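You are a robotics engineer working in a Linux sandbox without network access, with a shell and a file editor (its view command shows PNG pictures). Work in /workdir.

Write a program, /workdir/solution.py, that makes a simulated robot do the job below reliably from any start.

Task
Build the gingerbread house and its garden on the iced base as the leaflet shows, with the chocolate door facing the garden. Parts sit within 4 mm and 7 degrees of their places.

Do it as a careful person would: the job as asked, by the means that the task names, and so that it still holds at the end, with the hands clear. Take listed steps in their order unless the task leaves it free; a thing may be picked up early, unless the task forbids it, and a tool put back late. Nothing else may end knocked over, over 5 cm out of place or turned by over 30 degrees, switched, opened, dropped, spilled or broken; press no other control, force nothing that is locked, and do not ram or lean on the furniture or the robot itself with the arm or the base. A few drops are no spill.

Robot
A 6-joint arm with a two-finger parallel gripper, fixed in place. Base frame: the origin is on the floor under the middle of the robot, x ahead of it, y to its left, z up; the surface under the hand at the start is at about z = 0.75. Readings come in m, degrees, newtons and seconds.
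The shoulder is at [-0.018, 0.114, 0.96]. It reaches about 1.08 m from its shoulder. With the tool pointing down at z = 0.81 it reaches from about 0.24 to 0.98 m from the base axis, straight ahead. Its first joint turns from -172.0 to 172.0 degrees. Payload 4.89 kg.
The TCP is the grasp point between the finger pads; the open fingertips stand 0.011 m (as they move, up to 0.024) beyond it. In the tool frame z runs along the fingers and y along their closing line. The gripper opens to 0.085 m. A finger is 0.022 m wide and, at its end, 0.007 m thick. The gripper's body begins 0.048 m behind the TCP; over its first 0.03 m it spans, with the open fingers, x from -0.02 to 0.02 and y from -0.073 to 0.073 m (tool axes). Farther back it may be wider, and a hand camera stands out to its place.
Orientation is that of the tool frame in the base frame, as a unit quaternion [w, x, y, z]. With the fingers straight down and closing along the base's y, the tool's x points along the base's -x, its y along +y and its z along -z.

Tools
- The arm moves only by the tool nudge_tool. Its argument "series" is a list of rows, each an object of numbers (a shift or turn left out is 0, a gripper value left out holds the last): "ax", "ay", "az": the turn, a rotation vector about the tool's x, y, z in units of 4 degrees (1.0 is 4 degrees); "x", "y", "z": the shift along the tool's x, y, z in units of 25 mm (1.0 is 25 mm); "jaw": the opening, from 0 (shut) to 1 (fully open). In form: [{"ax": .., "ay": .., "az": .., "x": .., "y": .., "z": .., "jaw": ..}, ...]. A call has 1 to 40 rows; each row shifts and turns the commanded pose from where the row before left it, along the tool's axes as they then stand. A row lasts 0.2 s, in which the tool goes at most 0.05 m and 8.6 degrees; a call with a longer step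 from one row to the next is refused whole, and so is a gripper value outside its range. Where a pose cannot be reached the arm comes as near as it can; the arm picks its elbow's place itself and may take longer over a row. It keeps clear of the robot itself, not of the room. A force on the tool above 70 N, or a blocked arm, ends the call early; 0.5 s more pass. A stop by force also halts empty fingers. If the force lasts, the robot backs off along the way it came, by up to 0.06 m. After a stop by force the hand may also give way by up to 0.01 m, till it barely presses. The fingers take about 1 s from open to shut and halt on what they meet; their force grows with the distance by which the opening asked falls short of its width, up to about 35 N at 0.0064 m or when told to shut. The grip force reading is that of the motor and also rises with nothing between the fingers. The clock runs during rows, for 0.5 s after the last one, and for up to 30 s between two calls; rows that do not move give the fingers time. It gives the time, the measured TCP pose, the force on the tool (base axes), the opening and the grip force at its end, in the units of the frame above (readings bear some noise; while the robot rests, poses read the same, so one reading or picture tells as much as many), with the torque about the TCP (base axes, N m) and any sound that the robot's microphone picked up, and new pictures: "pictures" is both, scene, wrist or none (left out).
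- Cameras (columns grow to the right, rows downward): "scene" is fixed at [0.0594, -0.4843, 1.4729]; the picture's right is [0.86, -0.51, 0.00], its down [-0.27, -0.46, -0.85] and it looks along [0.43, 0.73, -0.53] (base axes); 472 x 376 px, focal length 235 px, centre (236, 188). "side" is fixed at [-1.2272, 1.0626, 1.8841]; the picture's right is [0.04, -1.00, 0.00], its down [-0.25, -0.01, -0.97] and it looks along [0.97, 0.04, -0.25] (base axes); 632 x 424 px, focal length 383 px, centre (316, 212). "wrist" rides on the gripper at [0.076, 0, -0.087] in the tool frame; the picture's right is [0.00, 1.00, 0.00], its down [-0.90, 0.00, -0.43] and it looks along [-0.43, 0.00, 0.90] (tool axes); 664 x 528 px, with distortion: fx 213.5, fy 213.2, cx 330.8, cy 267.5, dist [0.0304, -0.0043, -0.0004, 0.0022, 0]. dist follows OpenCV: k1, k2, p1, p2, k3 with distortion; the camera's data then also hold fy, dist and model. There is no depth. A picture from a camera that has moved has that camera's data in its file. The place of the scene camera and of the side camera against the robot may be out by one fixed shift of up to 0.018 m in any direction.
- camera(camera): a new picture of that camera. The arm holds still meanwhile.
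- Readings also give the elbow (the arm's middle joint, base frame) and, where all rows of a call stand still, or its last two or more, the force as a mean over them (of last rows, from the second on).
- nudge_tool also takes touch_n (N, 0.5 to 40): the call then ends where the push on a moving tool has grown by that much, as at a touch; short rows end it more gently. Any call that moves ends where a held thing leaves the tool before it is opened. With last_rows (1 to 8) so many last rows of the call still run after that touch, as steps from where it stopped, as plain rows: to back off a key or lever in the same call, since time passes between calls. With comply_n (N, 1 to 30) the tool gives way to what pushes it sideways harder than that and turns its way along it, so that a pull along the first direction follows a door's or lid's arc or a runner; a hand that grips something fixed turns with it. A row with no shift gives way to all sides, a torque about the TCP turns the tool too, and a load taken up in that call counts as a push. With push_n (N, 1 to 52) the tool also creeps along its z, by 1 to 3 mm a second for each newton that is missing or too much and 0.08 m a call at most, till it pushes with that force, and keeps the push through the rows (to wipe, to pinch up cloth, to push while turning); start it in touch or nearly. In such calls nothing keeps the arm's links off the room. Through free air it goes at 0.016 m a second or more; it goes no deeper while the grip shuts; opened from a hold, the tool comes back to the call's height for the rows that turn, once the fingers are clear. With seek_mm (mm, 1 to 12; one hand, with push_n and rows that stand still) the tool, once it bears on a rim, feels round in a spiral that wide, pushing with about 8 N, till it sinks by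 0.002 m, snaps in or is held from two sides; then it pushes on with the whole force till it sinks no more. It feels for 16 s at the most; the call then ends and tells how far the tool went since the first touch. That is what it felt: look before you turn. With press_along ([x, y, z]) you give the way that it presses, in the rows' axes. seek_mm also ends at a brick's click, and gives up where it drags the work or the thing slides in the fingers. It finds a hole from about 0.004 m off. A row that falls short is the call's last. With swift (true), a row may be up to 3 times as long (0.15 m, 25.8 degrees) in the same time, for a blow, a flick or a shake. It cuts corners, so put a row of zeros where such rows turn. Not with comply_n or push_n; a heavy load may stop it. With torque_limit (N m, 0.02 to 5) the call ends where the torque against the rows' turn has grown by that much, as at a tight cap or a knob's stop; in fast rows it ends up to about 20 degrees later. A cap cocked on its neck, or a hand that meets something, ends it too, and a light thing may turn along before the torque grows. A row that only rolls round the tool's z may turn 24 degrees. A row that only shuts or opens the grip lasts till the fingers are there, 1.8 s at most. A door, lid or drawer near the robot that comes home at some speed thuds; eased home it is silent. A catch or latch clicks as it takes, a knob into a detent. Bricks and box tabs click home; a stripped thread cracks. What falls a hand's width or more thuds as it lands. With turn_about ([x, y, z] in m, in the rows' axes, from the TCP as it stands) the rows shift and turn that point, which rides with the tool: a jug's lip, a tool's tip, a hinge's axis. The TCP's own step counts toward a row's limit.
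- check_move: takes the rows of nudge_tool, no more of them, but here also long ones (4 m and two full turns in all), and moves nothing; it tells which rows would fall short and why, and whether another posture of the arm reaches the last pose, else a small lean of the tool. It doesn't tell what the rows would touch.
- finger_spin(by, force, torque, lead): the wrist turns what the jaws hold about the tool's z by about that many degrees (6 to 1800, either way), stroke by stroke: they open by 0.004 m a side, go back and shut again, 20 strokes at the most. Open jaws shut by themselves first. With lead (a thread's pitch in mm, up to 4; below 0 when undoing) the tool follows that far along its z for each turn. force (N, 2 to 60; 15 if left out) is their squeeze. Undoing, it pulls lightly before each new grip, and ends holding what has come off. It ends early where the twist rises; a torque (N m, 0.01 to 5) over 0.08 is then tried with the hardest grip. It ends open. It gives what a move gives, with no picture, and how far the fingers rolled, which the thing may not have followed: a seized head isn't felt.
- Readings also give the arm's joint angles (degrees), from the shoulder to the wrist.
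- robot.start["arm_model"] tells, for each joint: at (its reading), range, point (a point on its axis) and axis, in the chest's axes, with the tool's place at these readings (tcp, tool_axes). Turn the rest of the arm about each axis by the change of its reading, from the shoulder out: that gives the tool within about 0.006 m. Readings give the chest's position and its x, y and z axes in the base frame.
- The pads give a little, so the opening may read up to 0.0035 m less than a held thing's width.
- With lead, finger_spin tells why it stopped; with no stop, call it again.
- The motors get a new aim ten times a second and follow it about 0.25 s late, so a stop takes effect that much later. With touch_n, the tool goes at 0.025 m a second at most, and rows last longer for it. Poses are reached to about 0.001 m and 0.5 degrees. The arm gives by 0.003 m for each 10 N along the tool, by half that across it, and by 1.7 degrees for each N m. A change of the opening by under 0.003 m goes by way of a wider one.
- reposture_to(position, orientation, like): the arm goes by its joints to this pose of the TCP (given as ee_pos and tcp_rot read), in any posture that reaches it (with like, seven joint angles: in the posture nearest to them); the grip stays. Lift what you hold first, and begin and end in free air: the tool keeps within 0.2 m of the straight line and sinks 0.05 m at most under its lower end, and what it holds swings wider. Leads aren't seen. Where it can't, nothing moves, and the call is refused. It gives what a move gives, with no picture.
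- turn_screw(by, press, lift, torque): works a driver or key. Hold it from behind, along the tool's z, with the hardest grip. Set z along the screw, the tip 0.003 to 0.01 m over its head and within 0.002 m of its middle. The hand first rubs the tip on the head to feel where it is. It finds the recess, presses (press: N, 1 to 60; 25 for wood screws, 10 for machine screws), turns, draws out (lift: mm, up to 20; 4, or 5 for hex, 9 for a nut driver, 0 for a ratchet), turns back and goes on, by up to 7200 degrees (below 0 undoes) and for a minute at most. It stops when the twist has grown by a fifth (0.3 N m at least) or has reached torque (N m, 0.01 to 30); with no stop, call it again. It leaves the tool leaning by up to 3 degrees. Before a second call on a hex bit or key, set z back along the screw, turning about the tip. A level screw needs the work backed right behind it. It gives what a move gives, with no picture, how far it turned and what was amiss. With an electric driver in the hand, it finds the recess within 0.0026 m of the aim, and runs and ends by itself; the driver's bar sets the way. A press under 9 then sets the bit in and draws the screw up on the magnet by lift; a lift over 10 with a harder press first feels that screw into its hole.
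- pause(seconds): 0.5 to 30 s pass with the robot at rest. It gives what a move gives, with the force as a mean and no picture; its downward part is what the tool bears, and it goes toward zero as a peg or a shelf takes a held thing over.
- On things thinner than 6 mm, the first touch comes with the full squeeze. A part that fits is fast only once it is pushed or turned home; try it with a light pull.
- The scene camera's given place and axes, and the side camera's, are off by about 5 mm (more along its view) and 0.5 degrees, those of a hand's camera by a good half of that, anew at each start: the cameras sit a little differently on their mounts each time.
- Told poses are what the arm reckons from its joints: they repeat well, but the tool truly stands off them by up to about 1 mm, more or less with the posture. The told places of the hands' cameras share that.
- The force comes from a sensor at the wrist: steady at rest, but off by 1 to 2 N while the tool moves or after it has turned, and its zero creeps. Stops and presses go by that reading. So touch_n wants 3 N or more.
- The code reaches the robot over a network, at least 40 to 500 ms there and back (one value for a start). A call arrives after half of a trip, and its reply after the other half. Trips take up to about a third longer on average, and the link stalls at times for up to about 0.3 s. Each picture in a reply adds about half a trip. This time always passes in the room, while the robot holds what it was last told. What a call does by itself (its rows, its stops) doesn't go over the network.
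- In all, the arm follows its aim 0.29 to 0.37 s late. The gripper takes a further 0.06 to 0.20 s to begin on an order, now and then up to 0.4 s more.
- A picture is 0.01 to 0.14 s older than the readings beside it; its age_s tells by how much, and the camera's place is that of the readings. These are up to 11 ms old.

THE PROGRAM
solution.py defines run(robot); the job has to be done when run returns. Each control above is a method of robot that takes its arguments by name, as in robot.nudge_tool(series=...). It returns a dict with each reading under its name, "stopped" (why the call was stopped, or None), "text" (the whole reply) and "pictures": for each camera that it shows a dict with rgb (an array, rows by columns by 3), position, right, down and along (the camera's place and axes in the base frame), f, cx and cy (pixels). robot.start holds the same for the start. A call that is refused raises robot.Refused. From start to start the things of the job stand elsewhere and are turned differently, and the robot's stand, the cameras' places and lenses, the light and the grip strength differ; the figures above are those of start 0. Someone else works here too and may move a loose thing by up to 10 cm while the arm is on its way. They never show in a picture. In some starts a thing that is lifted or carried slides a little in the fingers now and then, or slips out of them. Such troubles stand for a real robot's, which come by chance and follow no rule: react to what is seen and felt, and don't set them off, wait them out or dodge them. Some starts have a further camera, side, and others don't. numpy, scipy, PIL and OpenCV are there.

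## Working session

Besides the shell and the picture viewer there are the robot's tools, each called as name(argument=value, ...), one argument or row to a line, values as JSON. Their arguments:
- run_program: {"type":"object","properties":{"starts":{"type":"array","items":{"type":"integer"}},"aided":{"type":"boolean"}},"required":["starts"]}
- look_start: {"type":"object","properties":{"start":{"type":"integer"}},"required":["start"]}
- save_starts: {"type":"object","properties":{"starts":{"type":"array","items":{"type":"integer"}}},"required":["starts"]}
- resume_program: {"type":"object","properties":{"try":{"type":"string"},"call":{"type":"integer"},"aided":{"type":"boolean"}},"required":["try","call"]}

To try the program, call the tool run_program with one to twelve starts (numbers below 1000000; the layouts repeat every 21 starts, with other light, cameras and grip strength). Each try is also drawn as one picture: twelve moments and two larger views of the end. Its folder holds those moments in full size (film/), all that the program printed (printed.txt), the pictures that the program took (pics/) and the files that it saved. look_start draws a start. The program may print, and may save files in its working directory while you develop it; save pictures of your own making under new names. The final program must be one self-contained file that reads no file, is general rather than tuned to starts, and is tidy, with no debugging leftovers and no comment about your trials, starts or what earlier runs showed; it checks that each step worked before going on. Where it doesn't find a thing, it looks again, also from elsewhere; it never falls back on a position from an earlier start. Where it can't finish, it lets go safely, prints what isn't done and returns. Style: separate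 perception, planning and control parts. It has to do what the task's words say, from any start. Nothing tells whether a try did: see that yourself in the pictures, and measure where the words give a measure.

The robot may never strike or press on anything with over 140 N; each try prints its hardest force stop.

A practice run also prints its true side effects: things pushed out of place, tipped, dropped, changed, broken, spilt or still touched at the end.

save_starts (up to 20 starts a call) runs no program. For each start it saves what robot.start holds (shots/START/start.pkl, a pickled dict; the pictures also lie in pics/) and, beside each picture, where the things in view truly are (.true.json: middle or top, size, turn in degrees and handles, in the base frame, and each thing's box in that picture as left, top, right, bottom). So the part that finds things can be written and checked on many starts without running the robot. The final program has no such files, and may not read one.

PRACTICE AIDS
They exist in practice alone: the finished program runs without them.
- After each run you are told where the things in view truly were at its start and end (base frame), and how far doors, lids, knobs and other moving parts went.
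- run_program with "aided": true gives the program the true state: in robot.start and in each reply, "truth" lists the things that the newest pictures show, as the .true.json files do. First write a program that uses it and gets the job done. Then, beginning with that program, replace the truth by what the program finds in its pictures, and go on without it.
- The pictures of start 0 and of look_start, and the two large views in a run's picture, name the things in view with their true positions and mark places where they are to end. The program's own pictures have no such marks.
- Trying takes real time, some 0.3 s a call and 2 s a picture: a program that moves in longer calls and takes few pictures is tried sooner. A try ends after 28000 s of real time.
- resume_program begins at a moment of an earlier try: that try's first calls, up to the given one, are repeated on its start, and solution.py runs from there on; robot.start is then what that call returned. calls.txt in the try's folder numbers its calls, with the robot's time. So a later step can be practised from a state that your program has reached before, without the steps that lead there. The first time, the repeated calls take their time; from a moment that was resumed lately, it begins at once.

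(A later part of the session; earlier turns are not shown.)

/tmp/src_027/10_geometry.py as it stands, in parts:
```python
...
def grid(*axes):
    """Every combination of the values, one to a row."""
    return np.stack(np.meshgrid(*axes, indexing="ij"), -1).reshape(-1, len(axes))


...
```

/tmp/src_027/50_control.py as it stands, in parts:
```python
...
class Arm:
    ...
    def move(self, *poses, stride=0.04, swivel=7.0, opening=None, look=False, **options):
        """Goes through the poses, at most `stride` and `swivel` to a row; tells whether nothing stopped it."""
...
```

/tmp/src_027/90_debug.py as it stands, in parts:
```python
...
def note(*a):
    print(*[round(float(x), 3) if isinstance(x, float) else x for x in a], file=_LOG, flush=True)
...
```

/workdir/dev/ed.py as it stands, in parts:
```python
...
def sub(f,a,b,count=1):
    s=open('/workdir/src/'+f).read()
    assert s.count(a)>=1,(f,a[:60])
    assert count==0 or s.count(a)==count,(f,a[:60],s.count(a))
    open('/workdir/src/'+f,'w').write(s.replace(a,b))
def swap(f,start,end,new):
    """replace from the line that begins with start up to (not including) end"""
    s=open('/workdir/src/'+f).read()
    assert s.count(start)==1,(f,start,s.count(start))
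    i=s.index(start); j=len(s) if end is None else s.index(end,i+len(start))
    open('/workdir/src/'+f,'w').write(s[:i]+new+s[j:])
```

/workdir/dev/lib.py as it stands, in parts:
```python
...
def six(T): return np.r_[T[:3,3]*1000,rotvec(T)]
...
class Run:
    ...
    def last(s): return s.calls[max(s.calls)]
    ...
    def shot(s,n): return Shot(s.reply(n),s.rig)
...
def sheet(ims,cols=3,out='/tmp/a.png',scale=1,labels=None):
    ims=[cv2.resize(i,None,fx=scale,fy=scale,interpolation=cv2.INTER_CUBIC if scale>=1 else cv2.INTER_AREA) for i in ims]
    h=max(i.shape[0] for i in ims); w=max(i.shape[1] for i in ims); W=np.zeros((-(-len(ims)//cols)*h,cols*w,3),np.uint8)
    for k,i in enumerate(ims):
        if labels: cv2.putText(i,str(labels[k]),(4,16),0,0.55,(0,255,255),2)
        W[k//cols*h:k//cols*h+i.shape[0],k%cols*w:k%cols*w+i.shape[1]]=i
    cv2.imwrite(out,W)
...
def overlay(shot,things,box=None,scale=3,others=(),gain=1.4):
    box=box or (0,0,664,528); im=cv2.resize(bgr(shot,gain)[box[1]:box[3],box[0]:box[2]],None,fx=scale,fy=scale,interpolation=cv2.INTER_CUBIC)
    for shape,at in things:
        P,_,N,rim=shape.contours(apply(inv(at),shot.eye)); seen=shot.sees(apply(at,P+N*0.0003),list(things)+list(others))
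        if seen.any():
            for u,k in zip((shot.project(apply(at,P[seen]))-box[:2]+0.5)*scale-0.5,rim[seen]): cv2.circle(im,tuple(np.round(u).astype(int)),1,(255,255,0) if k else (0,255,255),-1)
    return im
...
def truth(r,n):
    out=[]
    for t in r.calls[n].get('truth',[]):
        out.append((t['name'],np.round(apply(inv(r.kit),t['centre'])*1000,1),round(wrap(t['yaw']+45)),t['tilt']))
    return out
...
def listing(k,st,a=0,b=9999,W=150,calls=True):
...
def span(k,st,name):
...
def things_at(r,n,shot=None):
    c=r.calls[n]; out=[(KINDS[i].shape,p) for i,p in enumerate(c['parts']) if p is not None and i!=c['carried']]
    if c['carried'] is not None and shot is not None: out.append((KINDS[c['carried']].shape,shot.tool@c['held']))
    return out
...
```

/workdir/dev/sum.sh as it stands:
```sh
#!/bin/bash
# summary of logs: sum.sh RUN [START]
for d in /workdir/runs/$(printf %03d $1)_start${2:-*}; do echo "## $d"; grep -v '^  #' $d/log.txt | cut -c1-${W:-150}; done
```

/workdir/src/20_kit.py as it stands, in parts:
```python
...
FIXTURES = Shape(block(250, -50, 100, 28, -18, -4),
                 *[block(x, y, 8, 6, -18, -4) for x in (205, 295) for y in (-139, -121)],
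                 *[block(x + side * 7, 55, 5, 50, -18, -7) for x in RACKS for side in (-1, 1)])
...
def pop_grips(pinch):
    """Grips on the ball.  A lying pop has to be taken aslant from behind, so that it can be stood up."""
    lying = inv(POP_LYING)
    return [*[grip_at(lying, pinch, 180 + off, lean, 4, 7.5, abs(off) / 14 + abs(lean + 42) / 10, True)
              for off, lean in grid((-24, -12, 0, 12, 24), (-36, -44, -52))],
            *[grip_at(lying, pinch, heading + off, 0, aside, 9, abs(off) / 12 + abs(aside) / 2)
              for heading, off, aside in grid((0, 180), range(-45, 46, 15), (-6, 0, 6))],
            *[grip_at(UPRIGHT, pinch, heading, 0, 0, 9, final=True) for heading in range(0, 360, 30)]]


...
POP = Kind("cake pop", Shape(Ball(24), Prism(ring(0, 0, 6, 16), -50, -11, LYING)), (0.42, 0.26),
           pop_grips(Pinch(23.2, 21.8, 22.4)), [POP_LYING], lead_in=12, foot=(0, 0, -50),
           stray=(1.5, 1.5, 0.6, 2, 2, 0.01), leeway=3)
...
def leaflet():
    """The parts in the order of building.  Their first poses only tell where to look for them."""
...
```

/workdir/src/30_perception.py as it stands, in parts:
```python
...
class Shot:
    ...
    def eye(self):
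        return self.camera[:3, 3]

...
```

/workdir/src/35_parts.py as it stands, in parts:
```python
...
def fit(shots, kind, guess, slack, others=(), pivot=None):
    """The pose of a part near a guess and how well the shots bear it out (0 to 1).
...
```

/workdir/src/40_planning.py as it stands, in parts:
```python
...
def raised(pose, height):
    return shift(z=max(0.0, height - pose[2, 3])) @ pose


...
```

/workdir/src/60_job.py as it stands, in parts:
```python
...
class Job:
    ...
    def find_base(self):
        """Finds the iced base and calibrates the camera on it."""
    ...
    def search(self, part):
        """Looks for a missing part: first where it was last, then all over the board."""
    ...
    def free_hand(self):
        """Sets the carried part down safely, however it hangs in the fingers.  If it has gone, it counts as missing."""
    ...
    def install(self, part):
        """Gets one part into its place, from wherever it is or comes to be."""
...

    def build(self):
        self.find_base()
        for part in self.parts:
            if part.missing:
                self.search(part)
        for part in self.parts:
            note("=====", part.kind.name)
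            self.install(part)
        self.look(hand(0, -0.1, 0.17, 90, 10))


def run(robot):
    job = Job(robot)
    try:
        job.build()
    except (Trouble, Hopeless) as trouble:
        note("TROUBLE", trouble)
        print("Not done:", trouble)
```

```bash
cd /workdir/dev; W=150 ./sum.sh 28 | grep -v 'register\|spot\|calibrate' | cut -c1-140
```

```text
## /workdir/runs/028_start107
search cake pop [194.88 -21.47 -13.19] [ 195.35  -25.12   -6.02 -101.67  -22.99 -122.03] 0.963
search cake pop [283.72 -44.93  25.46] [279.84 -49.74  34.00  -0.29  -0.19   0.00] 0.938
===== tree
fit tree [180.02  53.82 -18.00   0.00  -0.00  89.96] [-1.18 -0.02  0.00  0.00 -0.00 -0.04] 0.731 grip 0 0.02 0.111 None
   align 1 [ 0.16  0.07 -0.27] 0.174
   seated [ 0.23 -0.02  7.43  0.02  0.01  0.02] [ 0.23 -0.01  7.43  0.23 -0.02  7.43] True
   seated [ 0.25 -0.13  0.63  0.04 -0.01  0.04] [ 0.25 -0.13  0.63  0.25 -0.14  0.63] True
   inspect [ 0.07  0.26 -0.07 -0.14 -0.19 -0.03] 0.824
===== cake pop
fit cake pop [ 194.86  -25.05   -6.02 -101.77  -22.84 -122.15] [ 0.08 -0.27 -0.41 -0.18  0.00 -0.03] 0.94 grip 15 0.035 27.644 [ 136.80 -153
trouble: the fingers did not get hold of it
fit cake pop [ 195.44  -25.17   -6.02 -101.44  -23.32 -121.75] [-0.09  0.36  0.47  0.58 -0.00  0.11] 0.93 grip 38 0.035 27.858 [ 136.80 -153
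trouble: the fingers did not get hold of it
fit cake pop [ 194.86  -25.11   -6.02 -101.69  -22.97 -122.05] [ 0.09 -0.31 -0.49 -0.43  0.00 -0.08] 0.955 grip 15 0.035 33.649 [ 136.80 -15
trouble: the fingers did not get hold of it
fit cake pop [ 195.68  -25.29   -6.02 -101.47  -23.27 -121.79] [-0.12  0.52  0.66  0.37 -0.00  0.07] 0.895 grip 38 0.035 33.856 [ 136.80 -15
trouble: the fingers did not get hold of it
fit cake pop [ 189.15  -17.05   -6.02  -97.56  -28.57 -117.09] [  0.41 -10.26  -2.25   6.69  -0.00   1.23] 0.899 grip 15 0.035 39.648 [ 136.
fit cake pop [ 189.11  -16.22   -6.02  -96.23  -30.26 -115.50] [-0.07 -0.72  0.40  2.24 -0.00  0.41] 0.965 grip 54 0.035 22.776 [ 136.80 -15
fit cake pop [ 136.76 -152.37   -6.02   31.48  -75.10   37.78] [ 0.10  0.62 -0.56  0.47  0.00  0.09] 0.866 grip 7 0.035 5.811 None
   align 0 [-0.30 -0.03  0.38] 0.304
   seated [ 0.24  0.38  7.94  0.06  0.18 -0.08] [ 0.09  0.43  7.94  0.09  0.43  7.94] True
   seated [ 0.23  0.39  1.23  0.11 -0.28 -0.07] [ 0.48  0.49  1.23  0.48  0.49  1.23] True
   inspect [-1.87  0.10  0.13 -0.00 -0.00  0.00] 0.896
===== cake pop
fit cake pop [279.65 -49.52  34.00  -0.55  -0.40   0.00] [-0.18  0.22 -0.00 -0.26 -0.21 -0.00] 0.962 grip 60 0.035 0.111 None
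   align 0 [ 0.02  0.23 -0.09] 0.227
   seated [-0.17 -0.16  7.31  0.07  0.13 -0.19] [-0.28 -0.10  7.31 -0.28 -0.10  7.31] True
   seated [-0.15 -0.38  0.21  0.07  0.12 -0.17] [-0.25 -0.31  0.21 -0.25 -0.31  0.21] True
   inspect [ 0.25  0.92 -0.01 -0.00  0.00  0.00] 0.604
===== fence
fit fence [275.07  55.78 -18.00   0.00   0.00  89.61] [ 0.78 -0.07  0.00  0.00 -0.00 -0.39] 0.833 grip 60 0.02 17.111 [ 150.00 -140.00  -18.
fit fence [ 150.17 -139.40  -18.00    0.00   -0.00   44.64] [ 0.54  0.31 -0.00  0.00 -0.00 -0.36] 0.946 grip 0 0.02 2.389 None
   align 6 [ 0.06 -0.04 -0.07] 0.138
   seated [ 0.23  0.02  7.03 -0.05 -0.03 -0.19] [ 0.23 -0.08  7.05  0.23  0.12  7.01] True
   seated [ 0.37  0.30  0.93 -0.04 -0.04 -0.17] [ 0.37  0.21  0.95  0.38  0.39  0.91] True
   inspect [ 0.32  0.33  0.24  0.06  0.20 -0.09] 0.827
===== fence
fit fence [319.93  55.61 -18.00   0.00  -0.00  89.92] [ 0.61  0.07  0.00  0.00 -0.00 -0.08] 0.905 grip 0 0.02 0.111 None
   align 4 [-0.04  0.37 -0.17] 0.422
   seated [ 0.40 -0.06  7.83  0.02  0.09 -0.05] [ 0.40 -0.09  7.79  0.40 -0.04  7.88] True
   seated [ 0.18  0.03  0.83  0.04  0.13 -0.04] [ 0.18  0.01  0.77  0.18  0.05  0.90] True
   inspect [ 0.41  0.13  0.25  0.05  0.12 -0.32] 0.78
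real time 622.862 cpu 44.622 3.13.15 (main, Aug  5 2026, 12:25:43) [GCC 15.3.0]
## /workdir/runs/028_start109
search cake pop [187.66 -90.24 -11.42] [187.86 -91.51  -5.57  52.41 -90.06  43.55] 0.901
search cake pop [ -17.33 -204.18   -9.81] [ -20.55 -204.86  -13.49   46.67  -80.06   47.34] 0.903
===== tree
fit tree [180.05  53.29 -18.00   0.00  -0.00  89.97] [-1.71 -0.05  0.00 -0.00 -0.00 -0.03] 0.667 grip 0 0.02 0.111 None
   align 4 [-0.07  0.18 -0.34] 0.2
   seated [-0.42  0.35  6.85  0.03 -0.17  0.02] [-0.42  0.35  6.88 -0.42  0.34  6.83] True
   seated [-0.14  0.49  0.65  0.03 -0.16  0.03] [-0.14  0.49  0.68 -0.14  0.48  0.63] True
   inspect [ 0.19  0.08  0.03 -0.23 -0.00  0.03] 0.833
===== cake pop
fit cake pop [187.68 -91.58  -5.62  52.37 -89.98  43.59] [-0.02  0.12  0.15  0.01  0.09 -0.00] 0.864 grip 27 0.035 20.301 [ 150.01 -158.69  
fit cake pop [ 151.02 -159.66   -6.02   60.92  -61.96   73.12] [-0.18 -1.00  0.96 -0.95 -0.00 -0.18] 0.939 grip 7 0.035 2.089 None
   follow 0.67 [ 0.20  0.02  0.29  0.00 -0.00  0.00] 0.73
   follow 0.64 [-0.03  0.01 -0.04  0.00 -0.00  0.00] 0.63
   follow 0.59 [ 0.29 -0.02  0.42 -0.00 -0.00 -0.00] 0.6
   follow 0.7 [-0.06  0.01 -0.07 -0.00  0.00  0.00] 0.7
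   align 2 [-0.12  0.17 -0.02] 0.206
   seated [-0.38  0.11  8.48  0.11 -0.05 -0.02] [-0.34  0.21  8.48 -0.34  0.21  8.48] True
   follow 0.65 [-0.29 -0.01 -0.39 -0.00  0.00 -0.00] 0.64
   seated [-0.29  0.21  1.39  0.12 -0.02 -0.02] [-0.27  0.31  1.39 -0.27  0.31  1.39] True
   inspect [ 0.20 -2.17 -0.00  0.00  0.00 -0.00] 0.896
===== cake pop
fit cake pop [ -20.71 -205.15  -13.48   46.69  -79.88   47.49] [ 0.01 -0.01  0.33  0.14  0.16  0.00] 0.889 grip 31 0.035 29.616 [  11.31 -16
fit cake pop [  11.81 -165.99   -6.02    3.07  -79.56    3.69] [ 0.09 -0.98 -0.49  4.35  0.00  0.80] 0.866 grip 7 0.035 1.311 None
   follow 0.61 [ 0.08 -0.00  0.12  0.00 -0.00  0.00] 0.61
   follow 0.61 [-0.28  0.01 -0.39  0.00  0.00  0.00] 0.55
   align 1 [-0.12  0.14  0.07] 0.179
   follow 0.59 [-0.34  0.00 -0.47  0.00 -0.00  0.00] 0.53
   seated [-0.25 -0.18  7.90  0.14 -0.02  0.20] [-0.23 -0.07  7.90 -0.23 -0.07  7.90] True
   follow 0.49 [-0.49  0.00 -0.68  0.00  0.00  0.00] 0.54
   seated [-0.20 -0.27  0.99  0.14 -0.04  0.20] [-0.17 -0.14  0.99 -0.17 -0.14  0.99] True
   inspect [-2.45  0.48  0.01  0.00 -0.00 -0.00] 0.979
===== fence
fit fence [275.01  56.05 -18.00   0.00  -0.00  89.39] [ 1.05 -0.01  0.00 -0.00 -0.00 -0.61] 0.929 grip 60 0.02 17.111 [ 150.00 -140.00  -18.
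   follow 0.51 [ 0.01  0.00  0.02  0.00  0.00 -0.00] 0.51
   follow 0.51 [-0.02 -0.00  0.07 -0.00  0.12 -0.00] 0.51
   follow 0.48 [ 0.04  0.00  0.04  0.00  0.00 -0.00] 0.52
   follow 0.48 [ 0.10 -0.00 -0.03  0.00  0.10 -0.00] 0.54
   follow 0.61 [ 0.02  0.00  0.02  0.00 -0.00 -0.00] 0.65
   follow 0.61 [ 0.09  0.00 -0.07  0.00  0.01 -0.00] 0.63
   follow 0.5 [ 0.06  0.00  0.07  0.00  0.00 -0.00] 0.51
   follow 0.5 [-0.01  0.00  0.15  0.00  0.03 -0.00] 0.51
   follow 0.6 [ 0.01 -0.00  0.00  0.00  0.00 -0.00] 0.6
   follow 0.6 [ 0.25 -0.00 -0.30  0.00  0.09 -0.00] 0.58
fit fence [ 149.24 -139.39  -18.00    0.00   -0.00   44.97] [-0.10  0.97 -0.00  0.00 -0.00 -0.03] 0.832 grip 0 0.02 2.389 None
   align 3 [ 0.10 -0.07 -0.43] 0.125
   seated [ 0.25 -0.28  6.97  0.20  0.16 -0.01] [ 0.25 -0.28  6.89  0.25 -0.27  7.05] True
   seated [ 0.31 -0.36  0.17  0.18  0.18  0.02] [ 0.31 -0.35  0.08  0.31 -0.37  0.27] True
   inspect [ 0.18 -0.17  0.14  0.08  0.27  0.03] 0.771
===== fence
fit fence [319.88  55.47 -18.00   0.00   0.00  89.65] [ 0.47  0.12  0.00  0.00 -0.00 -0.35] 0.821 grip 0 0.02 0.111 None
   align 4 [-0.02 -0.01 -0.11] 0.162
   seated [ 0.01 -0.03  7.29  0.19  0.01  0.24] [ 0.01  0.09  7.28  0.01 -0.15  7.29] True
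   seated [ 0.16  0.11  0.49  0.17  0.00  0.23] [ 0.16  0.22  0.49  0.16 -0.01  0.49] True
   inspect [-0.06 -0.02  0.05 -0.06 -0.10  0.06] 0.718
real time 542.607 cpu 44.238 3.13.15 (main, Aug  5 2026, 12:25:43) [GCC 15.3.0]
## /workdir/runs/028_start111
search cake pop [ 102.46 -150.69  -10.45] [ 104.34 -150.68   -6.02  -85.28  -42.57 -102.36] 0.942
search cake pop [ 181.63 -176.99   -5.62] [ 181.72 -176.46   -6.02   -8.11  -79.30   -9.74] 0.932
===== tree
fit tree [179.87  54.29 -18.00   0.00   0.00  90.35] [-0.71  0.13  0.00  0.00 -0.00  0.35] 0.74 grip 0 0.02 0.111 None
   align 8 [ 0.36  0.06 -0.17] 0.363
   seated [ 0.56  0.37  9.63 -0.03 -0.09 -0.08] [ 0.56  0.36  9.64  0.56  0.38  9.61] True
   seated [ 0.56  0.51  3.43 -0.02 -0.09 -0.06] [ 0.56  0.50  3.44  0.56  0.53  3.41] True
   align 4 [-0.14  0.06 -0.00] 0.157
   seated [ 0.36  0.47  7.70 -0.02 -0.09 -0.08] [ 0.36  0.45  7.71  0.36  0.48  7.68] True
   seated [ 0.21  0.28  0.40 -0.04 -0.08 -0.07] [ 0.21  0.27  0.41  0.21  0.29  0.38] True
   inspect [-0.19 -0.14 -0.18  0.16 -0.41 -0.04] 0.782
===== cake pop
fit cake pop [ 102.83 -149.52   -6.02  -84.25  -43.60 -101.12] [-0.00 -1.90  0.02  1.64 -0.00  0.30] 0.975 grip 12 0.035 6.347 None
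   align 1 [ 0.11  0.13  0.03] 0.168
   seated [ 0.73  0.54  7.76 -0.11  0.05  0.17] [ 0.69  0.45  7.76  0.69  0.45  7.76] True
   follow 0.52 [-0.67 -0.36 -0.72  0.00  0.00  0.00] 0.69
   seated [ 0.82  0.53  0.37 -0.12  0.07  0.17] [ 0.76  0.43  0.37  0.76  0.43  0.37] True
   inspect [-2.88 -0.07  0.33  0.00  0.00 -0.00] 0.958
===== cake pop
fit cake pop [ 181.26 -177.84   -6.02   -7.07  -79.38   -8.49] [-0.03 -1.44  0.17  1.48  0.00  0.27] 0.841 grip 7 0.035 1.181 None
   follow 0.67 [-0.40 -0.01 -0.56 -0.00 -0.00 -0.00] 0.68
   align 10 [ 0.04  0.48 -0.33] 0.478
   follow 0.68 [-0.43 -0.01 -0.60 -0.00 -0.00 -0.00] 0.73
   seated [-0.55  0.09  7.20 -0.10  0.04  0.05] [-0.58  0.00  7.20 -0.58  0.00  7.20] True
   follow 0.43 [-0.90 -0.01 -1.27 -0.00 -0.00 -0.00] 0.73
   seated [-0.51  0.24  2.06 -0.09  0.03  0.02] [-0.53  0.17  2.06 -0.53  0.17  2.06] True
   inspect [-1.59  0.75  0.01  0.00  0.00 -0.00] 0.875
===== fence
fit fence [275.01  56.16 -18.00   0.00   0.00  89.52] [ 1.16 -0.01  0.00  0.00 -0.00 -0.48] 0.79 grip 60 0.02 17.111 [ 150.00 -140.00  -18.0
fit fence [ 149.76 -140.03  -18.00    0.00    0.00   44.78] [-0.19  0.15 -0.00  0.00 -0.00 -0.22] 0.923 grip 0 0.02 2.389 None
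   align 9 [ 0.24 -0.24  0.10] 0.39
   seated [ 0.15 -0.13  7.30 -0.10 -0.16 -0.26] [ 0.15 -0.26  7.38  0.15  0.01  7.22] True
   seated [ 0.22 -0.34  0.30 -0.09 -0.14 -0.25] [ 0.22 -0.47  0.37  0.22 -0.21  0.23] True
   inspect [ 0.11 -0.33  0.05  0.11  0.17  0.14] 0.852
===== fence
fit fence [320.17  55.83 -18.00   0.00  -0.00  89.54] [ 0.83 -0.17  0.00 -0.00 -0.00 -0.46] 0.867 grip 0 0.02 2.111 None
   align 10 [ 0.21 -0.37  0.30] 0.484
   seated [ 0.01  0.21  7.30  0.12 -0.29 -0.16] [ 0.01  0.13  7.44  0.01  0.29  7.15] True
   seated [-0.17  0.01  0.50  0.11 -0.31 -0.16] [-0.17 -0.07  0.65 -0.17  0.09  0.34] True
   inspect [-0.01 -0.00  0.02  0.15 -0.17 -0.33] 0.84
real time 537.388 cpu 31.462 3.13.15 (main, Aug  5 2026, 12:25:43) [GCC 15.3.0]
```

```bash
cd /workdir/dev && cat > /tmp/t.py <<'E'
from lib import *
r=Run(28,107); a,b=span(28,107,'pop')[0]
listing(28,107,a,a+22,170)
ns=[n for n in r.pics if a<=n<a+60]
print(ns)
parts=leaflet(); c=r.calls[a+1]
for n in ns[:1]:
    s=r.shot(n); sheet([overlay(s,things_at(r,n)+[(FIXTURES,np.eye(4))],(180,60,480,380),3)],1)
print(truth(r,ns[0]))
for g in (15,38,54): print(g,six(POP.grips[g].tool),POP.grips[g].cost)
E
python3 - < /tmp/t.py
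```

```text
 #37 t106.4 n29 [189.73 -22.67 63.96] h160 l0 F[3.9, 0.9, -1.0] w0.0349 g0.1 PIC 
fit cake pop [ 194.86 -25.05  -6.02 -101.77 -22.84 -122.15] [ 0.08 -0.27 -0.41 -0.18 0.00 -0.03] 0.94 grip 15 0.035 27.644 [ 136.80 -153.22  -6.02  31.15 -75.19  
 #38 t108.3 n3 [189.02 -23.81 56.96] h160 l0 F[4.2, 1.1, -0.5] w0.0349 g0.1 
 #39 t111.3 n12 [189.94 -22.74 14.86] h160 l0 F[-0.1, 0.2, -0.4] w0.0349 g0.0 touch_n=4 stopped in row 11: the force on the tool changed by as much as was asked; the c 
 #40 t112.4 n1 [189.94 -22.74 15.06] h160 l0 F[-0.7, -0.2, -0.6] w0.0349 g0.3 
 #41 t114.7 n7 [189.45 -23.24 64.86] h160 l0 F[-0.3, 0.1, -1.0] w0.0349 g0.1 
trouble: the fingers did not get hold of it
 #42 t119.4 n16 [ -0.41 -19.71 189.36] h90 l10 F[-1.8, -1.0, -0.3] w0.04 g0.0 PIC 
  register [ 0.50 -0.03 -0.32 0.02 0.01 -0.02] 0.975
 #43 t126.0 n21 [188.67 -23.45 64.36] h-19 l0 F[-5.2, -0.8, 0.7] w0.0349 g0.1 PIC 
fit cake pop [ 195.44 -25.17  -6.02 -101.44 -23.32 -121.75] [-0.09 0.36 0.47 0.58 -0.00 0.11] 0.93 grip 38 0.035 27.858 [ 136.80 -153.22  -6.02  31.15 -75.19  
 #44 t127.9 n3 [189.87 -23.10 57.26] h-19 l0 F[-5.1, -0.9, 0.4] w0.0349 g0.0 
 #45 t130.9 n12 [190.44 -22.53 14.06] h-19 l0 F[0.0, -0.3, -0.1] w0.0349 g0.1 touch_n=4 stopped in row 11: the force on the tool changed by as much as was asked; the c 
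 #46 t132.0 n1 [190.65 -22.46 14.76] h-19 l0 F[0.2, -0.3, 0.2] w0.0349 g0.1 
 #47 t134.3 n7 [189.66 -23.45 64.76] h-19 l0 F[0.1, -0.5, -0.6] w0.0349 g0.0 
trouble: the fingers did not get hold of it
 #48 t139.9 n21 [ -0.20 -20.49 189.66] h90 l10 F[3.5, -0.1, -0.5] w0.04 g0.0 PIC 
  register [ 0.17 -0.40 -0.58 -0.02 0.01 0.01] 0.966
 #49 t146.4 n16 [189.17 -22.96 64.46] h161 l0 F[4.5, 1.1, -0.8] w0.0349 g0.0 PIC 
fit cake pop [ 194.86 -25.11  -6.02 -101.69 -22.97 -122.05] [ 0.09 -0.31 -0.49 -0.43 0.00 -0.08] 0.955 grip 15 0.035 33.649 [ 136.80 -153.22  -6.02  31.15 -75.19 
 #50 t148.4 n3 [189.31 -23.10 57.36] h161 l0 F[4.9, 0.8, -0.8] w0.0349 g0.0 
 #51 t151.4 n12 [189.59 -22.82 14.26] h161 l0 F[-0.9, 0.2, 0.5] w0.0349 g0.3 touch_n=4 stopped in row 11: the force on the tool changed by as much as was asked; the co 
 #52 t152.5 n1 [189.66 -22.89 14.56] h161 l0 F[-0.3, 0.1, 0.6] w0.0349 g0.2 
 #53 t154.8 n7 [189.24 -22.89 64.56] h161 l0 F[0.4, 0.2, -0.4] w0.0349 g0.0 
trouble: the fingers did not get hold of it
 #54 t159.4 n16 [ -0.34 -20.49 190.36] h90 l10 F[-1.0, -1.0, 0.5] w0.04 g0.0 PIC 
  register [ 0.38 -0.22 -0.18 -0.00 0.01 0.02] 0.987
 #55 t166.8 n21 [189.31 -22.82 63.86] h-20 l0 F[-4.8, -1.4, 1.0] w0.0349 g0.0 PIC 
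fit cake pop [ 195.68 -25.29  -6.02 -101.47 -23.27 -121.79] [-0.12 0.52 0.66 0.37 -0.00 0.07] 0.895 grip 38 0.035 33.856 [ 136.80 -153.22  -6.02  31.15 -75.19 
 #56 t168.8 n3 [190.23 -23.31 57.56] h-19 l0 F[-4.8, -1.1, 1.2] w0.0349 g0.0 
 #57 t171.8 n12 [190.44 -22.96 14.16] h-19 l0 F[0.1, -0.2, -0.4] w0.0349 g0.0 touch_n=4 stopped in row 11: the force on the tool changed by as much as was asked; the c 
 #58 t172.9 n1 [190.37 -22.89 14.36] h-19 l0 F[0.3, -0.1, -0.4] w0.0349 g0.0 
 #59 t175.2 n7 [190.08 -23.31 64.16] h-19 l0 F[0.3, 0.4, -0.7] w0.0349 g0.1 
trouble: the fingers did not get hold of it
[37, 42, 43, 48, 49, 54, 55, 60, 61, 62, 66, 67, 68, 69, 70, 71, 72, 76, 77, 79, 83, 84, 85, 86, 87, 88, 89, 90, 92, 93, 95, 96]
[('gingerbread wall', array([-180.20,   54.50,   18.30]), -90, 0), ('door gable', array([-276.40,   54.40,   32.30]), -90, 0), ('roof panel', array([-195.00, -110.30,   -3.70]), -180, 0), ('biscuit tree', array([-86.10, -49.40,  30.30]), -180, 0), ('biscuit fence', array([ 274.50,   55.40,    4.30]), -90, 0), ('cake pop', array([177.60, -33.10,  -9.70]), 117, 79), ('gingerbread wall', array([-224.70,   55.10,   18.30]), -90, 0), ('plain gable', array([-325.10,   55.10,   32.30]), -90, 0), ('roof panel', array([-320.10, -109.70,   -3.70]), -180, 0), ('biscuit tree', array([ 225.00,   55.30,   23.30]), -90, 0), ('biscuit fence', array([ 319.70,   55.40,    4.30]), -90, 0), ('cake pop', array([279.50, -50.00,  15.30]), -180, 0), ('candy stick', array([ 250.50, -129.90,   -5.70]), 90, 90), ('grey pastry board', array([  0.20, -19.70, -14.70]), 0, 0), ('iced base', array([ 0.10,  0.10, -8.70]), 0, 0), ('gingerbread leaflet', array([-37.50, 310.50, 107.30]), 1, 0)]
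15 [ 15.71  -4.24  -1.43 -39.19 -94.61  32.65] 6.75
38 [ 15.71  -4.24  -1.43 111.02 -45.98 -92.50] 6.75
54 [  14.18   -4.24    6.92 -111.02  -45.98   92.50] 6.75
```

View /tmp/a.png

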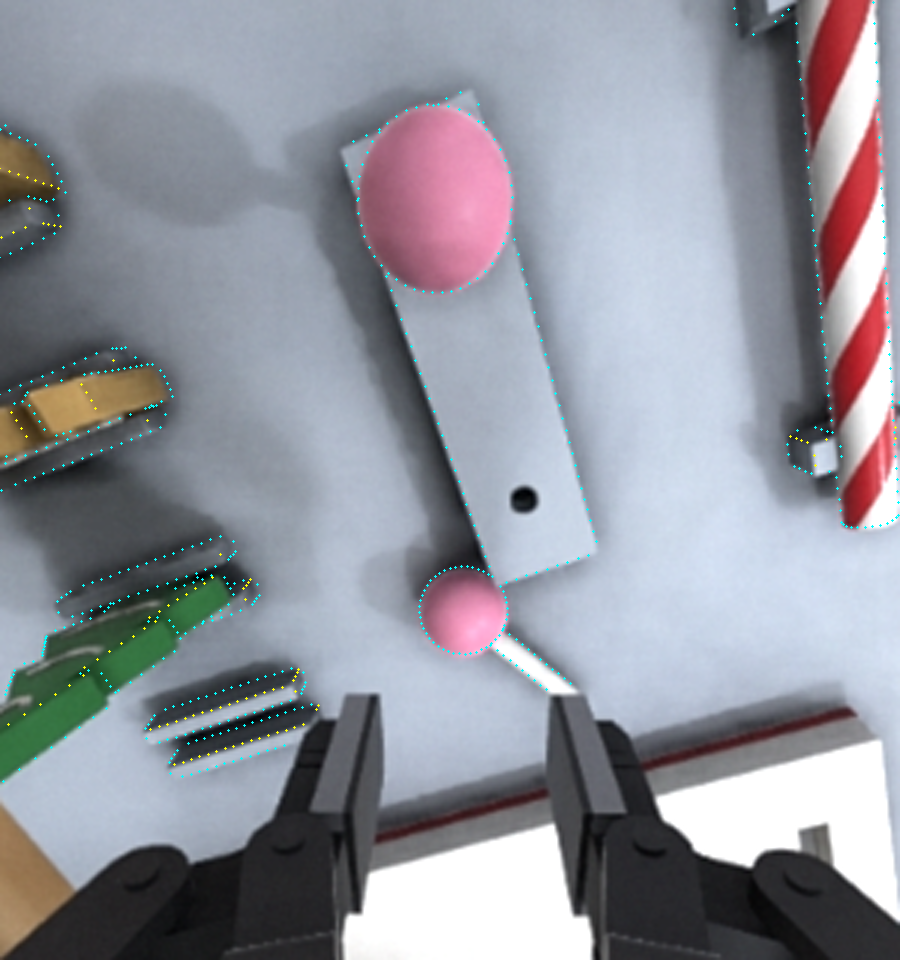

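```bash
cd /workdir/dev && cat > /tmp/t.py <<'E'
from ed import *
sub('20_kit.py','''              for heading, off, aside in grid((0, 180), range(-45, 46, 15), (-6, 0, 6))],
''','''              for heading, off, aside in grid((0, 180), range(-45, 46, 15), (-6, 0, 6))
              if np.tan(np.radians(abs(off))) * (13 + (aside if heading else -aside)) < 9.5],     # clear of the stick
''')
swap('60_job.py','    def build(self):',None,'''    def build(self):
        self.find_base()
        for part in self.parts:
            if part.missing:
                self.search(part)
        for part in self.parts:
            note("=====", part.kind.name)
            self.install(part)

    def stand_clear(self):
        if self.hold:
            self.free_hand()
        self.arm.move(raised(self.arm.pose, 0.2), touch_n=8)


def run(robot):
    job = Job(robot)
    try:
        job.build()
    except (Trouble, Hopeless, robot.Refused) as trouble:
        note("TROUBLE", trouble)
        left = [part.kind.name for part in job.parts if not part.seated]
        print(f"Stopped because {trouble}.  Not in place: {', '.join(left)}.")
    else:
        print("The house and its garden are built.")
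    job.stand_clear()
''')
E
python3 - < /tmp/t.py; ./build.sh
```

```text
(no output)
```

run_program(
  starts=[106,108,110],
  aided=true,
)

```text
start 106: the program ran to its end; ended at 1096 s after 428 calls; force stops 0; side effects: none; picture: runs/029_start106/film.png
truly, at the start (base frame, m): gingerbread wall middle [0.552, 0.53, 0.794], turned -135.0 degrees; door gable middle [0.483, 0.599, 0.808], turned -135.0 degrees; roof panel middle [0.424, 0.424, 0.772], turned 135.0 degrees; biscuit tree middle [0.806, 0.276, 0.799], turned -135.0 degrees; biscuit fence middle [0.873, 0.209, 0.78], turned -135.0 degrees; cake pop middle [0.558, 0.193, 0.766], turned -113.0 degrees; gingerbread wall middle [0.52, 0.562, 0.794], turned -135.0 degrees; plain gable middle [0.449, 0.633, 0.808], turned -135.0 degrees; roof panel middle [0.336, 0.513, 0.772], turned 135.0 degrees; biscuit tree middle [0.838, 0.244, 0.799], turned -135.0 degrees; biscuit fence middle [0.905, 0.177, 0.78], turned -135.0 degrees; cake pop middle [0.8, 0.317, 0.766], turned 134.0 degrees; candy stick middle [0.725, 0.095, 0.77], turned 45.0 degrees; grey pastry board middle [0.626, 0.35, 0.761], turned -45.0 degrees; iced base middle [0.64, 0.364, 0.767], turned -45.0 degrees
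truly, at the end (base frame, m): gingerbread wall middle [0.698, 0.362, 0.801], turned -135.0 degrees; door gable middle [0.637, 0.361, 0.826], turned -45.0 degrees; roof panel middle [0.701, 0.36, 0.859], turned 135.0 degrees; biscuit tree middle [0.544, 0.389, 0.806], turned -45.0 degrees; biscuit fence middle [0.523, 0.335, 0.787], turned 135.0 degrees; cake pop middle [0.624, 0.298, 0.796], turned 126.0 degrees; gingerbread wall middle [0.638, 0.423, 0.801], turned -135.0 degrees; plain gable middle [0.699, 0.423, 0.826], turned 135.0 degrees; roof panel middle [0.636, 0.425, 0.859], turned 135.0 degrees; biscuit tree middle [0.665, 0.268, 0.806], turned -45.0 degrees; biscuit fence middle [0.61, 0.247, 0.787], turned -45.0 degrees; cake pop middle [0.573, 0.349, 0.796], turned 143.0 degrees; candy stick middle [0.667, 0.391, 0.884], turned 135.0 degrees; iced base middle [0.64, 0.364, 0.767], turned -45.0 degrees; grey pastry board middle [0.626, 0.35, 0.761], turned -45.0 degrees; gingerbread leaflet middle [0.855, 0.587, 0.883], turned -34.0 degrees
The house and its garden are built.

start 108: the program ran to its end; ended at 906 s after 315 calls; force stops 0; side effects: none; picture: runs/029_start108/film.png
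truly, at the start (base frame, m): gingerbread wall middle [0.481, 0.53, 0.794], turned -135.0 degrees; door gable middle [0.413, 0.599, 0.808], turned -135.0 degrees; roof panel middle [0.354, 0.424, 0.772], turned 135.0 degrees; biscuit tree middle [0.735, 0.276, 0.799], turned -135.0 degrees; biscuit fence middle [0.803, 0.209, 0.78], turned -135.0 degrees; cake pop middle [0.806, 0.336, 0.763], turned -21.0 degrees; gingerbread wall middle [0.449, 0.562, 0.794], turned -135.0 degrees; plain gable middle [0.378, 0.633, 0.808], turned -135.0 degrees; roof panel middle [0.265, 0.513, 0.772], turned 135.0 degrees; biscuit tree middle [0.767, 0.244, 0.799], turned -135.0 degrees; biscuit fence middle [0.834, 0.177, 0.78], turned -135.0 degrees; cake pop middle [0.732, 0.131, 0.791], turned 135.0 degrees; candy stick middle [0.654, 0.095, 0.77], turned 45.0 degrees
truly, at the end (base frame, m): gingerbread wall middle [0.628, 0.362, 0.801], turned -135.0 degrees; door gable middle [0.566, 0.361, 0.826], turned -45.0 degrees; roof panel middle [0.629, 0.359, 0.859], turned 135.0 degrees; biscuit tree middle [0.473, 0.389, 0.806], turned 135.0 degrees; biscuit fence middle [0.452, 0.336, 0.787], turned 135.0 degrees; cake pop middle [0.503, 0.348, 0.796], turned 127.0 degrees; gingerbread wall middle [0.567, 0.422, 0.801], turned -135.0 degrees; plain gable middle [0.627, 0.423, 0.826], turned 135.0 degrees; roof panel middle [0.565, 0.425, 0.859], turned 135.0 degrees; biscuit tree middle [0.594, 0.268, 0.806], turned -45.0 degrees; biscuit fence middle [0.54, 0.248, 0.787], turned -45.0 degrees; cake pop middle [0.553, 0.298, 0.796], turned 150.0 degrees; candy stick middle [0.597, 0.392, 0.884], turned 135.0 degrees; iced base middle [0.569, 0.364, 0.767], turned -45.0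 degrees; grey pastry board middle [0.555, 0.35, 0.761], turned -45.0 degrees; gingerbread leaflet middle [0.739, 0.625, 0.883], turned -39.0 degrees
The house and its garden are built.

start 110: the program ran to its end; ended at 813 s after 327 calls; force stops 0; side effects: none; picture: runs/029_start110/film.png
truly, at the start (base frame, m): gingerbread wall middle [0.481, 0.53, 0.794], turned -135.0 degrees; door gable middle [0.413, 0.599, 0.808], turned -135.0 degrees; roof panel middle [0.354, 0.424, 0.772], turned 135.0 degrees; biscuit tree middle [0.735, 0.276, 0.799], turned -135.0 degrees; cake pop middle [0.676, 0.265, 0.766], turned 129.0 degrees; gingerbread wall middle [0.449, 0.562, 0.794], turned -135.0 degrees; plain gable middle [0.378, 0.633, 0.808], turned -135.0 degrees; roof panel middle [0.265, 0.513, 0.772], turned 135.0 degrees; biscuit tree middle [0.767, 0.244, 0.799], turned -135.0 degrees; biscuit fence middle [0.834, 0.177, 0.78], turned -135.0 degrees; cake pop middle [0.533, 0.161, 0.766], turned -94.0 degrees; candy stick middle [0.654, 0.095, 0.77], turned 45.0 degrees; grey pastry board middle [0.555, 0.35, 0.761], turned -45.0 degrees; iced base middle [0.569, 0.364, 0.767], turned -45.0 degrees
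truly, at the end (base frame, m): gingerbread wall middle [0.628, 0.362, 0.801], turned -135.0 degrees; door gable middle [0.566, 0.361, 0.826], turned -45.0 degrees; roof panel middle [0.63, 0.36, 0.859], turned 135.0 degrees; biscuit fence middle [0.453, 0.335, 0.787], turned 135.0 degrees; cake pop middle [0.555, 0.294, 0.796], turned -125.0 degrees; gingerbread wall middle [0.567, 0.423, 0.801], turned -135.0 degrees; plain gable middle [0.627, 0.423, 0.826], turned 135.0 degrees; roof panel middle [0.564, 0.425, 0.859], turned 135.0 degrees; biscuit tree middle [0.595, 0.269, 0.806], turned -45.0 degrees; biscuit fence middle [0.54, 0.248, 0.787], turned -45.0 degrees; cake pop middle [0.503, 0.348, 0.796], turned 145.0 degrees; candy stick middle [0.597, 0.393, 0.884], turned -45.0 degrees; iced base middle [0.569, 0.364, 0.767], turned -45.0 degrees; grey pastry board middle [0.555, 0.35, 0.761], turned -45.0 degrees; gingerbread leaflet middle [0.77, 0.589, 0.883], turned -54.0 degrees
The house and its garden are built.
```

```bash
cd /workdir/dev; cp -r ../src /tmp/src_029; cat > brief.sh <<'E'
#!/bin/bash
# brief.sh RUN [START]: one line a part, with troubles
for d in /workdir/runs/$(printf %03d $1)_start${2:-*}; do echo "## $d"; python3 - $d <<'P'
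import sys,re
n=0; cur=''
for l in open(sys.argv[1]+'/log.txt'):
    l=l.rstrip()
    if l.startswith('  #'):
        n=int(l.split()[0][1:])
        if 'left the tool' in l: cur+=f' L#{n}'
        if 'crash' in l: cur+=f' CRASH#{n}'
        if 'thud' in l: cur+=f' THUD#{n}'
    elif l.startswith('====='): print(cur); cur=l[6:]+f'#{n+1}:'
    elif l.startswith('fit'): cur+=' fit(%s,g%s%s)'%(re.search(r'\] ([\d.]+) grip',l)[1][:4],re.search(r'grip (\d+)',l)[1],'' if l.endswith('None') else 'D')
    elif l.startswith('   align'): cur+=' a'+l.split()[1]
    elif l.startswith('trouble') or l.startswith('TROUBLE'): cur+=f' [#{n} {l.split(" ",1)[1][:36]}]'
    elif l.startswith('search'): cur+=' search(%s)'%l.split()[-1][:4]
    elif l.startswith('door'): cur+=' door(%s)'%l.split()[-1][:4]
    elif l.startswith('   landing'): cur+=' land'
    elif l.startswith('   inspect'): cur+=' i'+l.split()[-1][:4]
    elif l.startswith('real time'): cur+=' | '+l[:32]
    elif l.startswith('Traceback'): cur+=' TRACEBACK'
print(cur)
P
done
E
chmod +x brief.sh; ./brief.sh 29
```

```text
## /workdir/runs/029_start106
 search(0.90) search(0.92)
wall#12: fit(0.93,g0) a2 [#29 it has slipped in the fingers] land fit(0.95,g0) a1 i0.97
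wall#49: fit(0.95,g8) a0 i0.92
gable#65: door(1.02) fit(0.97,g1) a3 i0.88
gable#93: fit(0.96,g0) a0 i0.94
roof panel#118: fit(0.87,g2) a0 i0.95
roof panel#135: fit(0.99,g2) a1 i0.91
candy stick#151: fit(0.72,g1) a0 i0.82
tree#166: fit(0.69,g0) a2 a6 a3 i0.43 i0.61 search(0.74) fit(0.82,g1D) fit(0.83,g0) a1 i0.86
tree#272: fit(0.71,g0) a10 i0.76
cake pop#305: fit(0.93,g30D) fit(0.92,g10) a2 i0.60
cake pop#343: fit(0.91,g7) L#346 a0 i0.91
fence#358: fit(0.93,g0) a10 i0.72
fence#401: fit(0.85,g0) a0 i0.66 | real time 1592.576 cpu 88.649 3.
## /workdir/runs/029_start108
 search(0.97) search(0.94)
wall#13: fit(0.88,g0) a2 i0.93
wall#32: fit(0.94,g8) a0 i0.95
gable#48: door(0.97) fit(0.97,g1) a0 i0.96
gable#73: fit(0.97,g0) a5 i0.92
roof panel#103: fit(0.97,g2) a4 i0.96
roof panel#124: fit(1.0,g2) a0 i0.95
candy stick#139: fit(0.83,g1) a4 i0.88
tree#158: fit(0.78,g0) a0 i0.85
tree#182: fit(0.78,g0) a0 a1 i0.82
cake pop#210: fit(0.97,g7D) fit(0.93,g4) a0 i0.95
cake pop#243: fit(0.96,g48) a1 i0.83
fence#259: fit(0.95,g0) a0 i0.81
fence#284: fit(0.86,g0) a6 i0.91 | real time 1275.55 cpu 65.455 3.1
## /workdir/runs/029_start110
 search(0.94) search(0.91)
wall#14: fit(0.95,g0) a4 i0.89
wall#35: fit(0.95,g8) a0 i0.86
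gable#51: door(1.04) fit(0.92,g1) a0 i0.94
gable#76: fit(0.97,g0) a6 i0.98
roof panel#107: fit(0.95,g2) a7 i0.98
roof panel#131: fit(1.0,g2) a2 i0.98
candy stick#148: fit(0.81,g1) a6 i0.92
tree#169: fit(0.77,g0) a0 i0.84
tree#192: fit(0.72,g0) a4 i0.86
cake pop#222: fit(0.92,g4) a0 i1.0
cake pop#238: fit(0.96,g7) L#241 a0 i0.77
fence#254: fit(0.92,g0) a3 a5 i0.80
fence#293: fit(0.89,g0) a4 i0.80 | real time 1217.345 cpu 67.61 3.1
```

View /workdir/runs/029_start110/film.png

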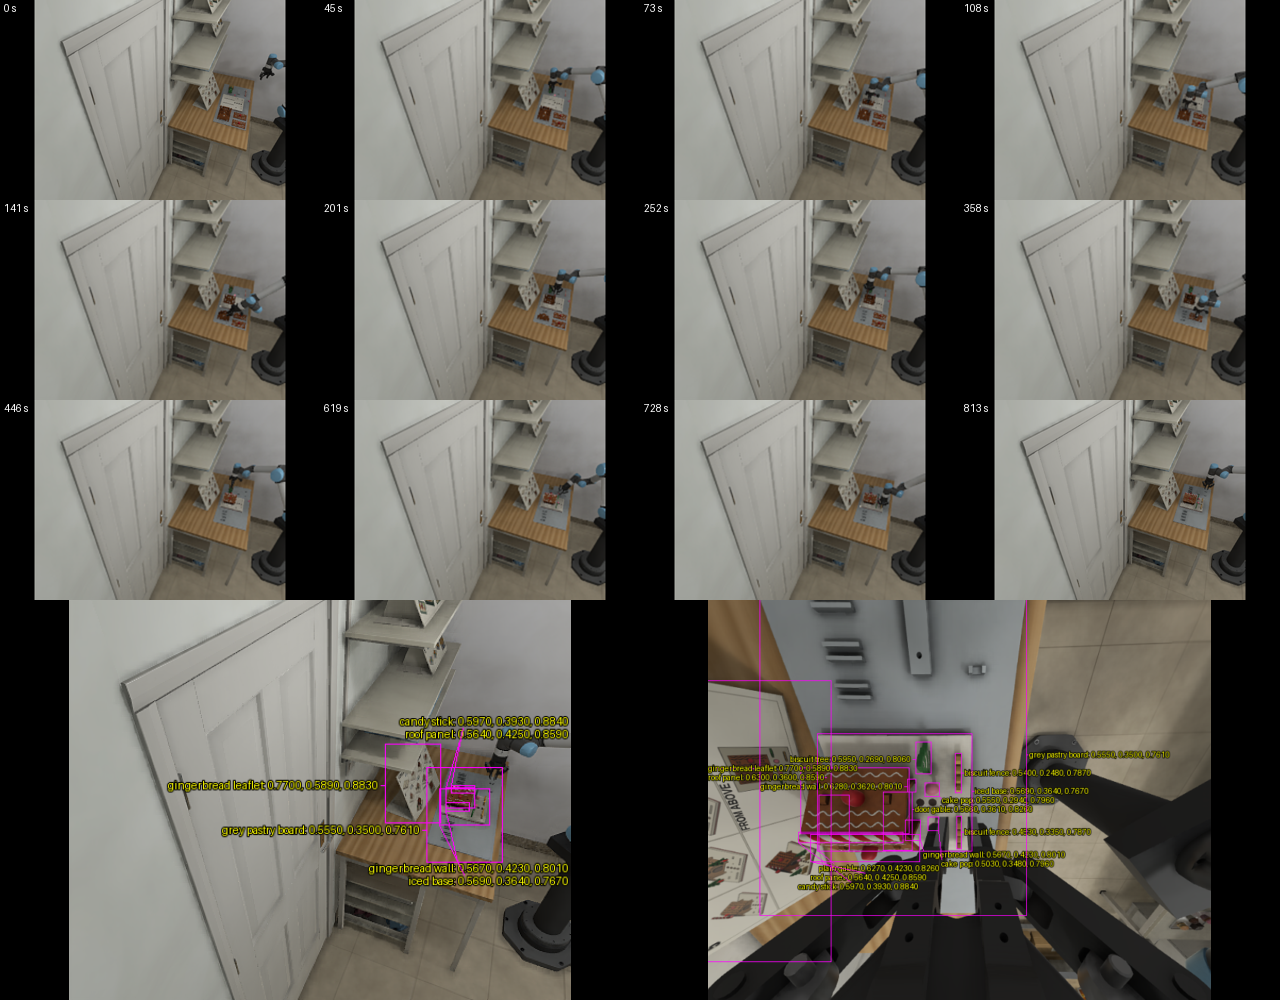

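```bash
cd /workdir/dev; ls ../runs/029_start110 ../runs/029_start110/film | head -40; cat > /tmp/t.py <<'E'
from lib import *
for k in (28,29):
  for d in sorted(glob.glob('/workdir/runs/%03d_*'%k)):
    r=Run(d); last={}
    for n in r.pics:
        for name,p,yaw,tilt in truth(r,n):
            if 'pop' in name and abs(abs(p[0])-36)<8 and abs(p[1]+58)<8 and p[2]<23: last.setdefault(np.sign(p[0]),[]).append((n,np.round(p-[36*np.sign(p[0]),-58,19],1).tolist(),tilt,r.calls[n]['carried']))
    for s,v in last.items():
        free=[x for x in v if x[3] not in (9,10) or x[0]>v[0][0]+3]
        print(d[-12:],s,'held',v[0][1:3],'freed',free[0][:3],'last',v[-1][:3])
E
python3 - < /tmp/t.py; grep -a 'inspect' ../runs/029_start110/log.txt | sed -n 10,11p
```

```text
../runs/029_start110:
calls.pkl
calls.txt
film
film.png
log.txt
pics
printed.txt
solution.py

../runs/029_start110/film:
00_0s.png
01_45s.png
02_73s.png
03_108s.png
04_141s.png
05_201s.png
06_252s.png
07_358s.png
08_446s.png
09_619s.png
10_728s.png
11_813s.png
028_start107 -1.0 held ([0.8, 0.1, 1.3], 0) freed (95, [0.1, 0.8, 1.3], 0) last (188, [0.1, 0.8, 1.3], 0)
028_start107 1.0 held ([-0.5, 0.1, 1.3], 0) freed (109, [-0.5, 0.1, 1.3], 0) last (188, [-0.5, 0.1, 1.3], 0)
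028_start109 -1.0 held ([0.0, 0.7, 1.4], 0) freed (70, [0.7, -1.5, 1.4], 4) last (185, [0.0, -2.2, 1.4], 4)
028_start109 1.0 held ([0.2, 0.7, 1.4], 1) freed (98, [0.2, 0.7, 1.4], 0) last (185, [0.2, 0.7, 1.4], 0)
028_start111 -1.0 held ([0.8, -0.8, 1.0], 2) freed (65, [0.1, -0.1, 1.0], 0) last (179, [0.1, -0.1, 1.0], 0)
028_start111 1.0 held ([0.2, 0.1, 1.0], 1) freed (90, [0.2, 0.1, 1.0], 0) last (179, [0.2, 0.1, 1.0], 0)
029_start106 -1.0 held ([-0.4, 0.1, 0.9], 0) freed (342, [-0.4, 0.1, 0.9], 0) last (427, [-0.4, 0.1, 0.9], 0)
029_start106 1.0 held ([0.4, -0.6, 0.9], 1) freed (357, [-0.3, 0.1, 0.9], 0) last (427, [-0.3, 0.1, 0.9], 0)
029_start108 -1.0 held ([-0.2, 0.1, 1.9], 1) freed (242, [-0.2, 0.1, 1.9], 0) last (311, [-0.2, 0.1, 1.9], 0)
029_start108 1.0 held ([-1.5, 0.3, 1.9], 0) freed (258, [-1.5, 0.3, 1.9], 0) last (314, [-1.5, 0.3, 1.9], 0)
029_start110 -1.0 held ([-0.2, -0.3, 1.8], 0) freed (237, [0.5, 0.4, 1.8], 0) last (312, [0.5, 0.4, 1.8], 0)
029_start110 1.0 held ([-0.8, 0.3, 1.8], 0) freed (253, [2.0, 0.3, 1.8], 5) last (326, [3.4, -1.1, 1.8], 8)
   inspect [-1.94 -0.32  0.24 -0.00 -0.00  0.00] 1.0
   inspect [-0.71  3.47  0.01  0.00 -0.00 -0.00] 0.771
```

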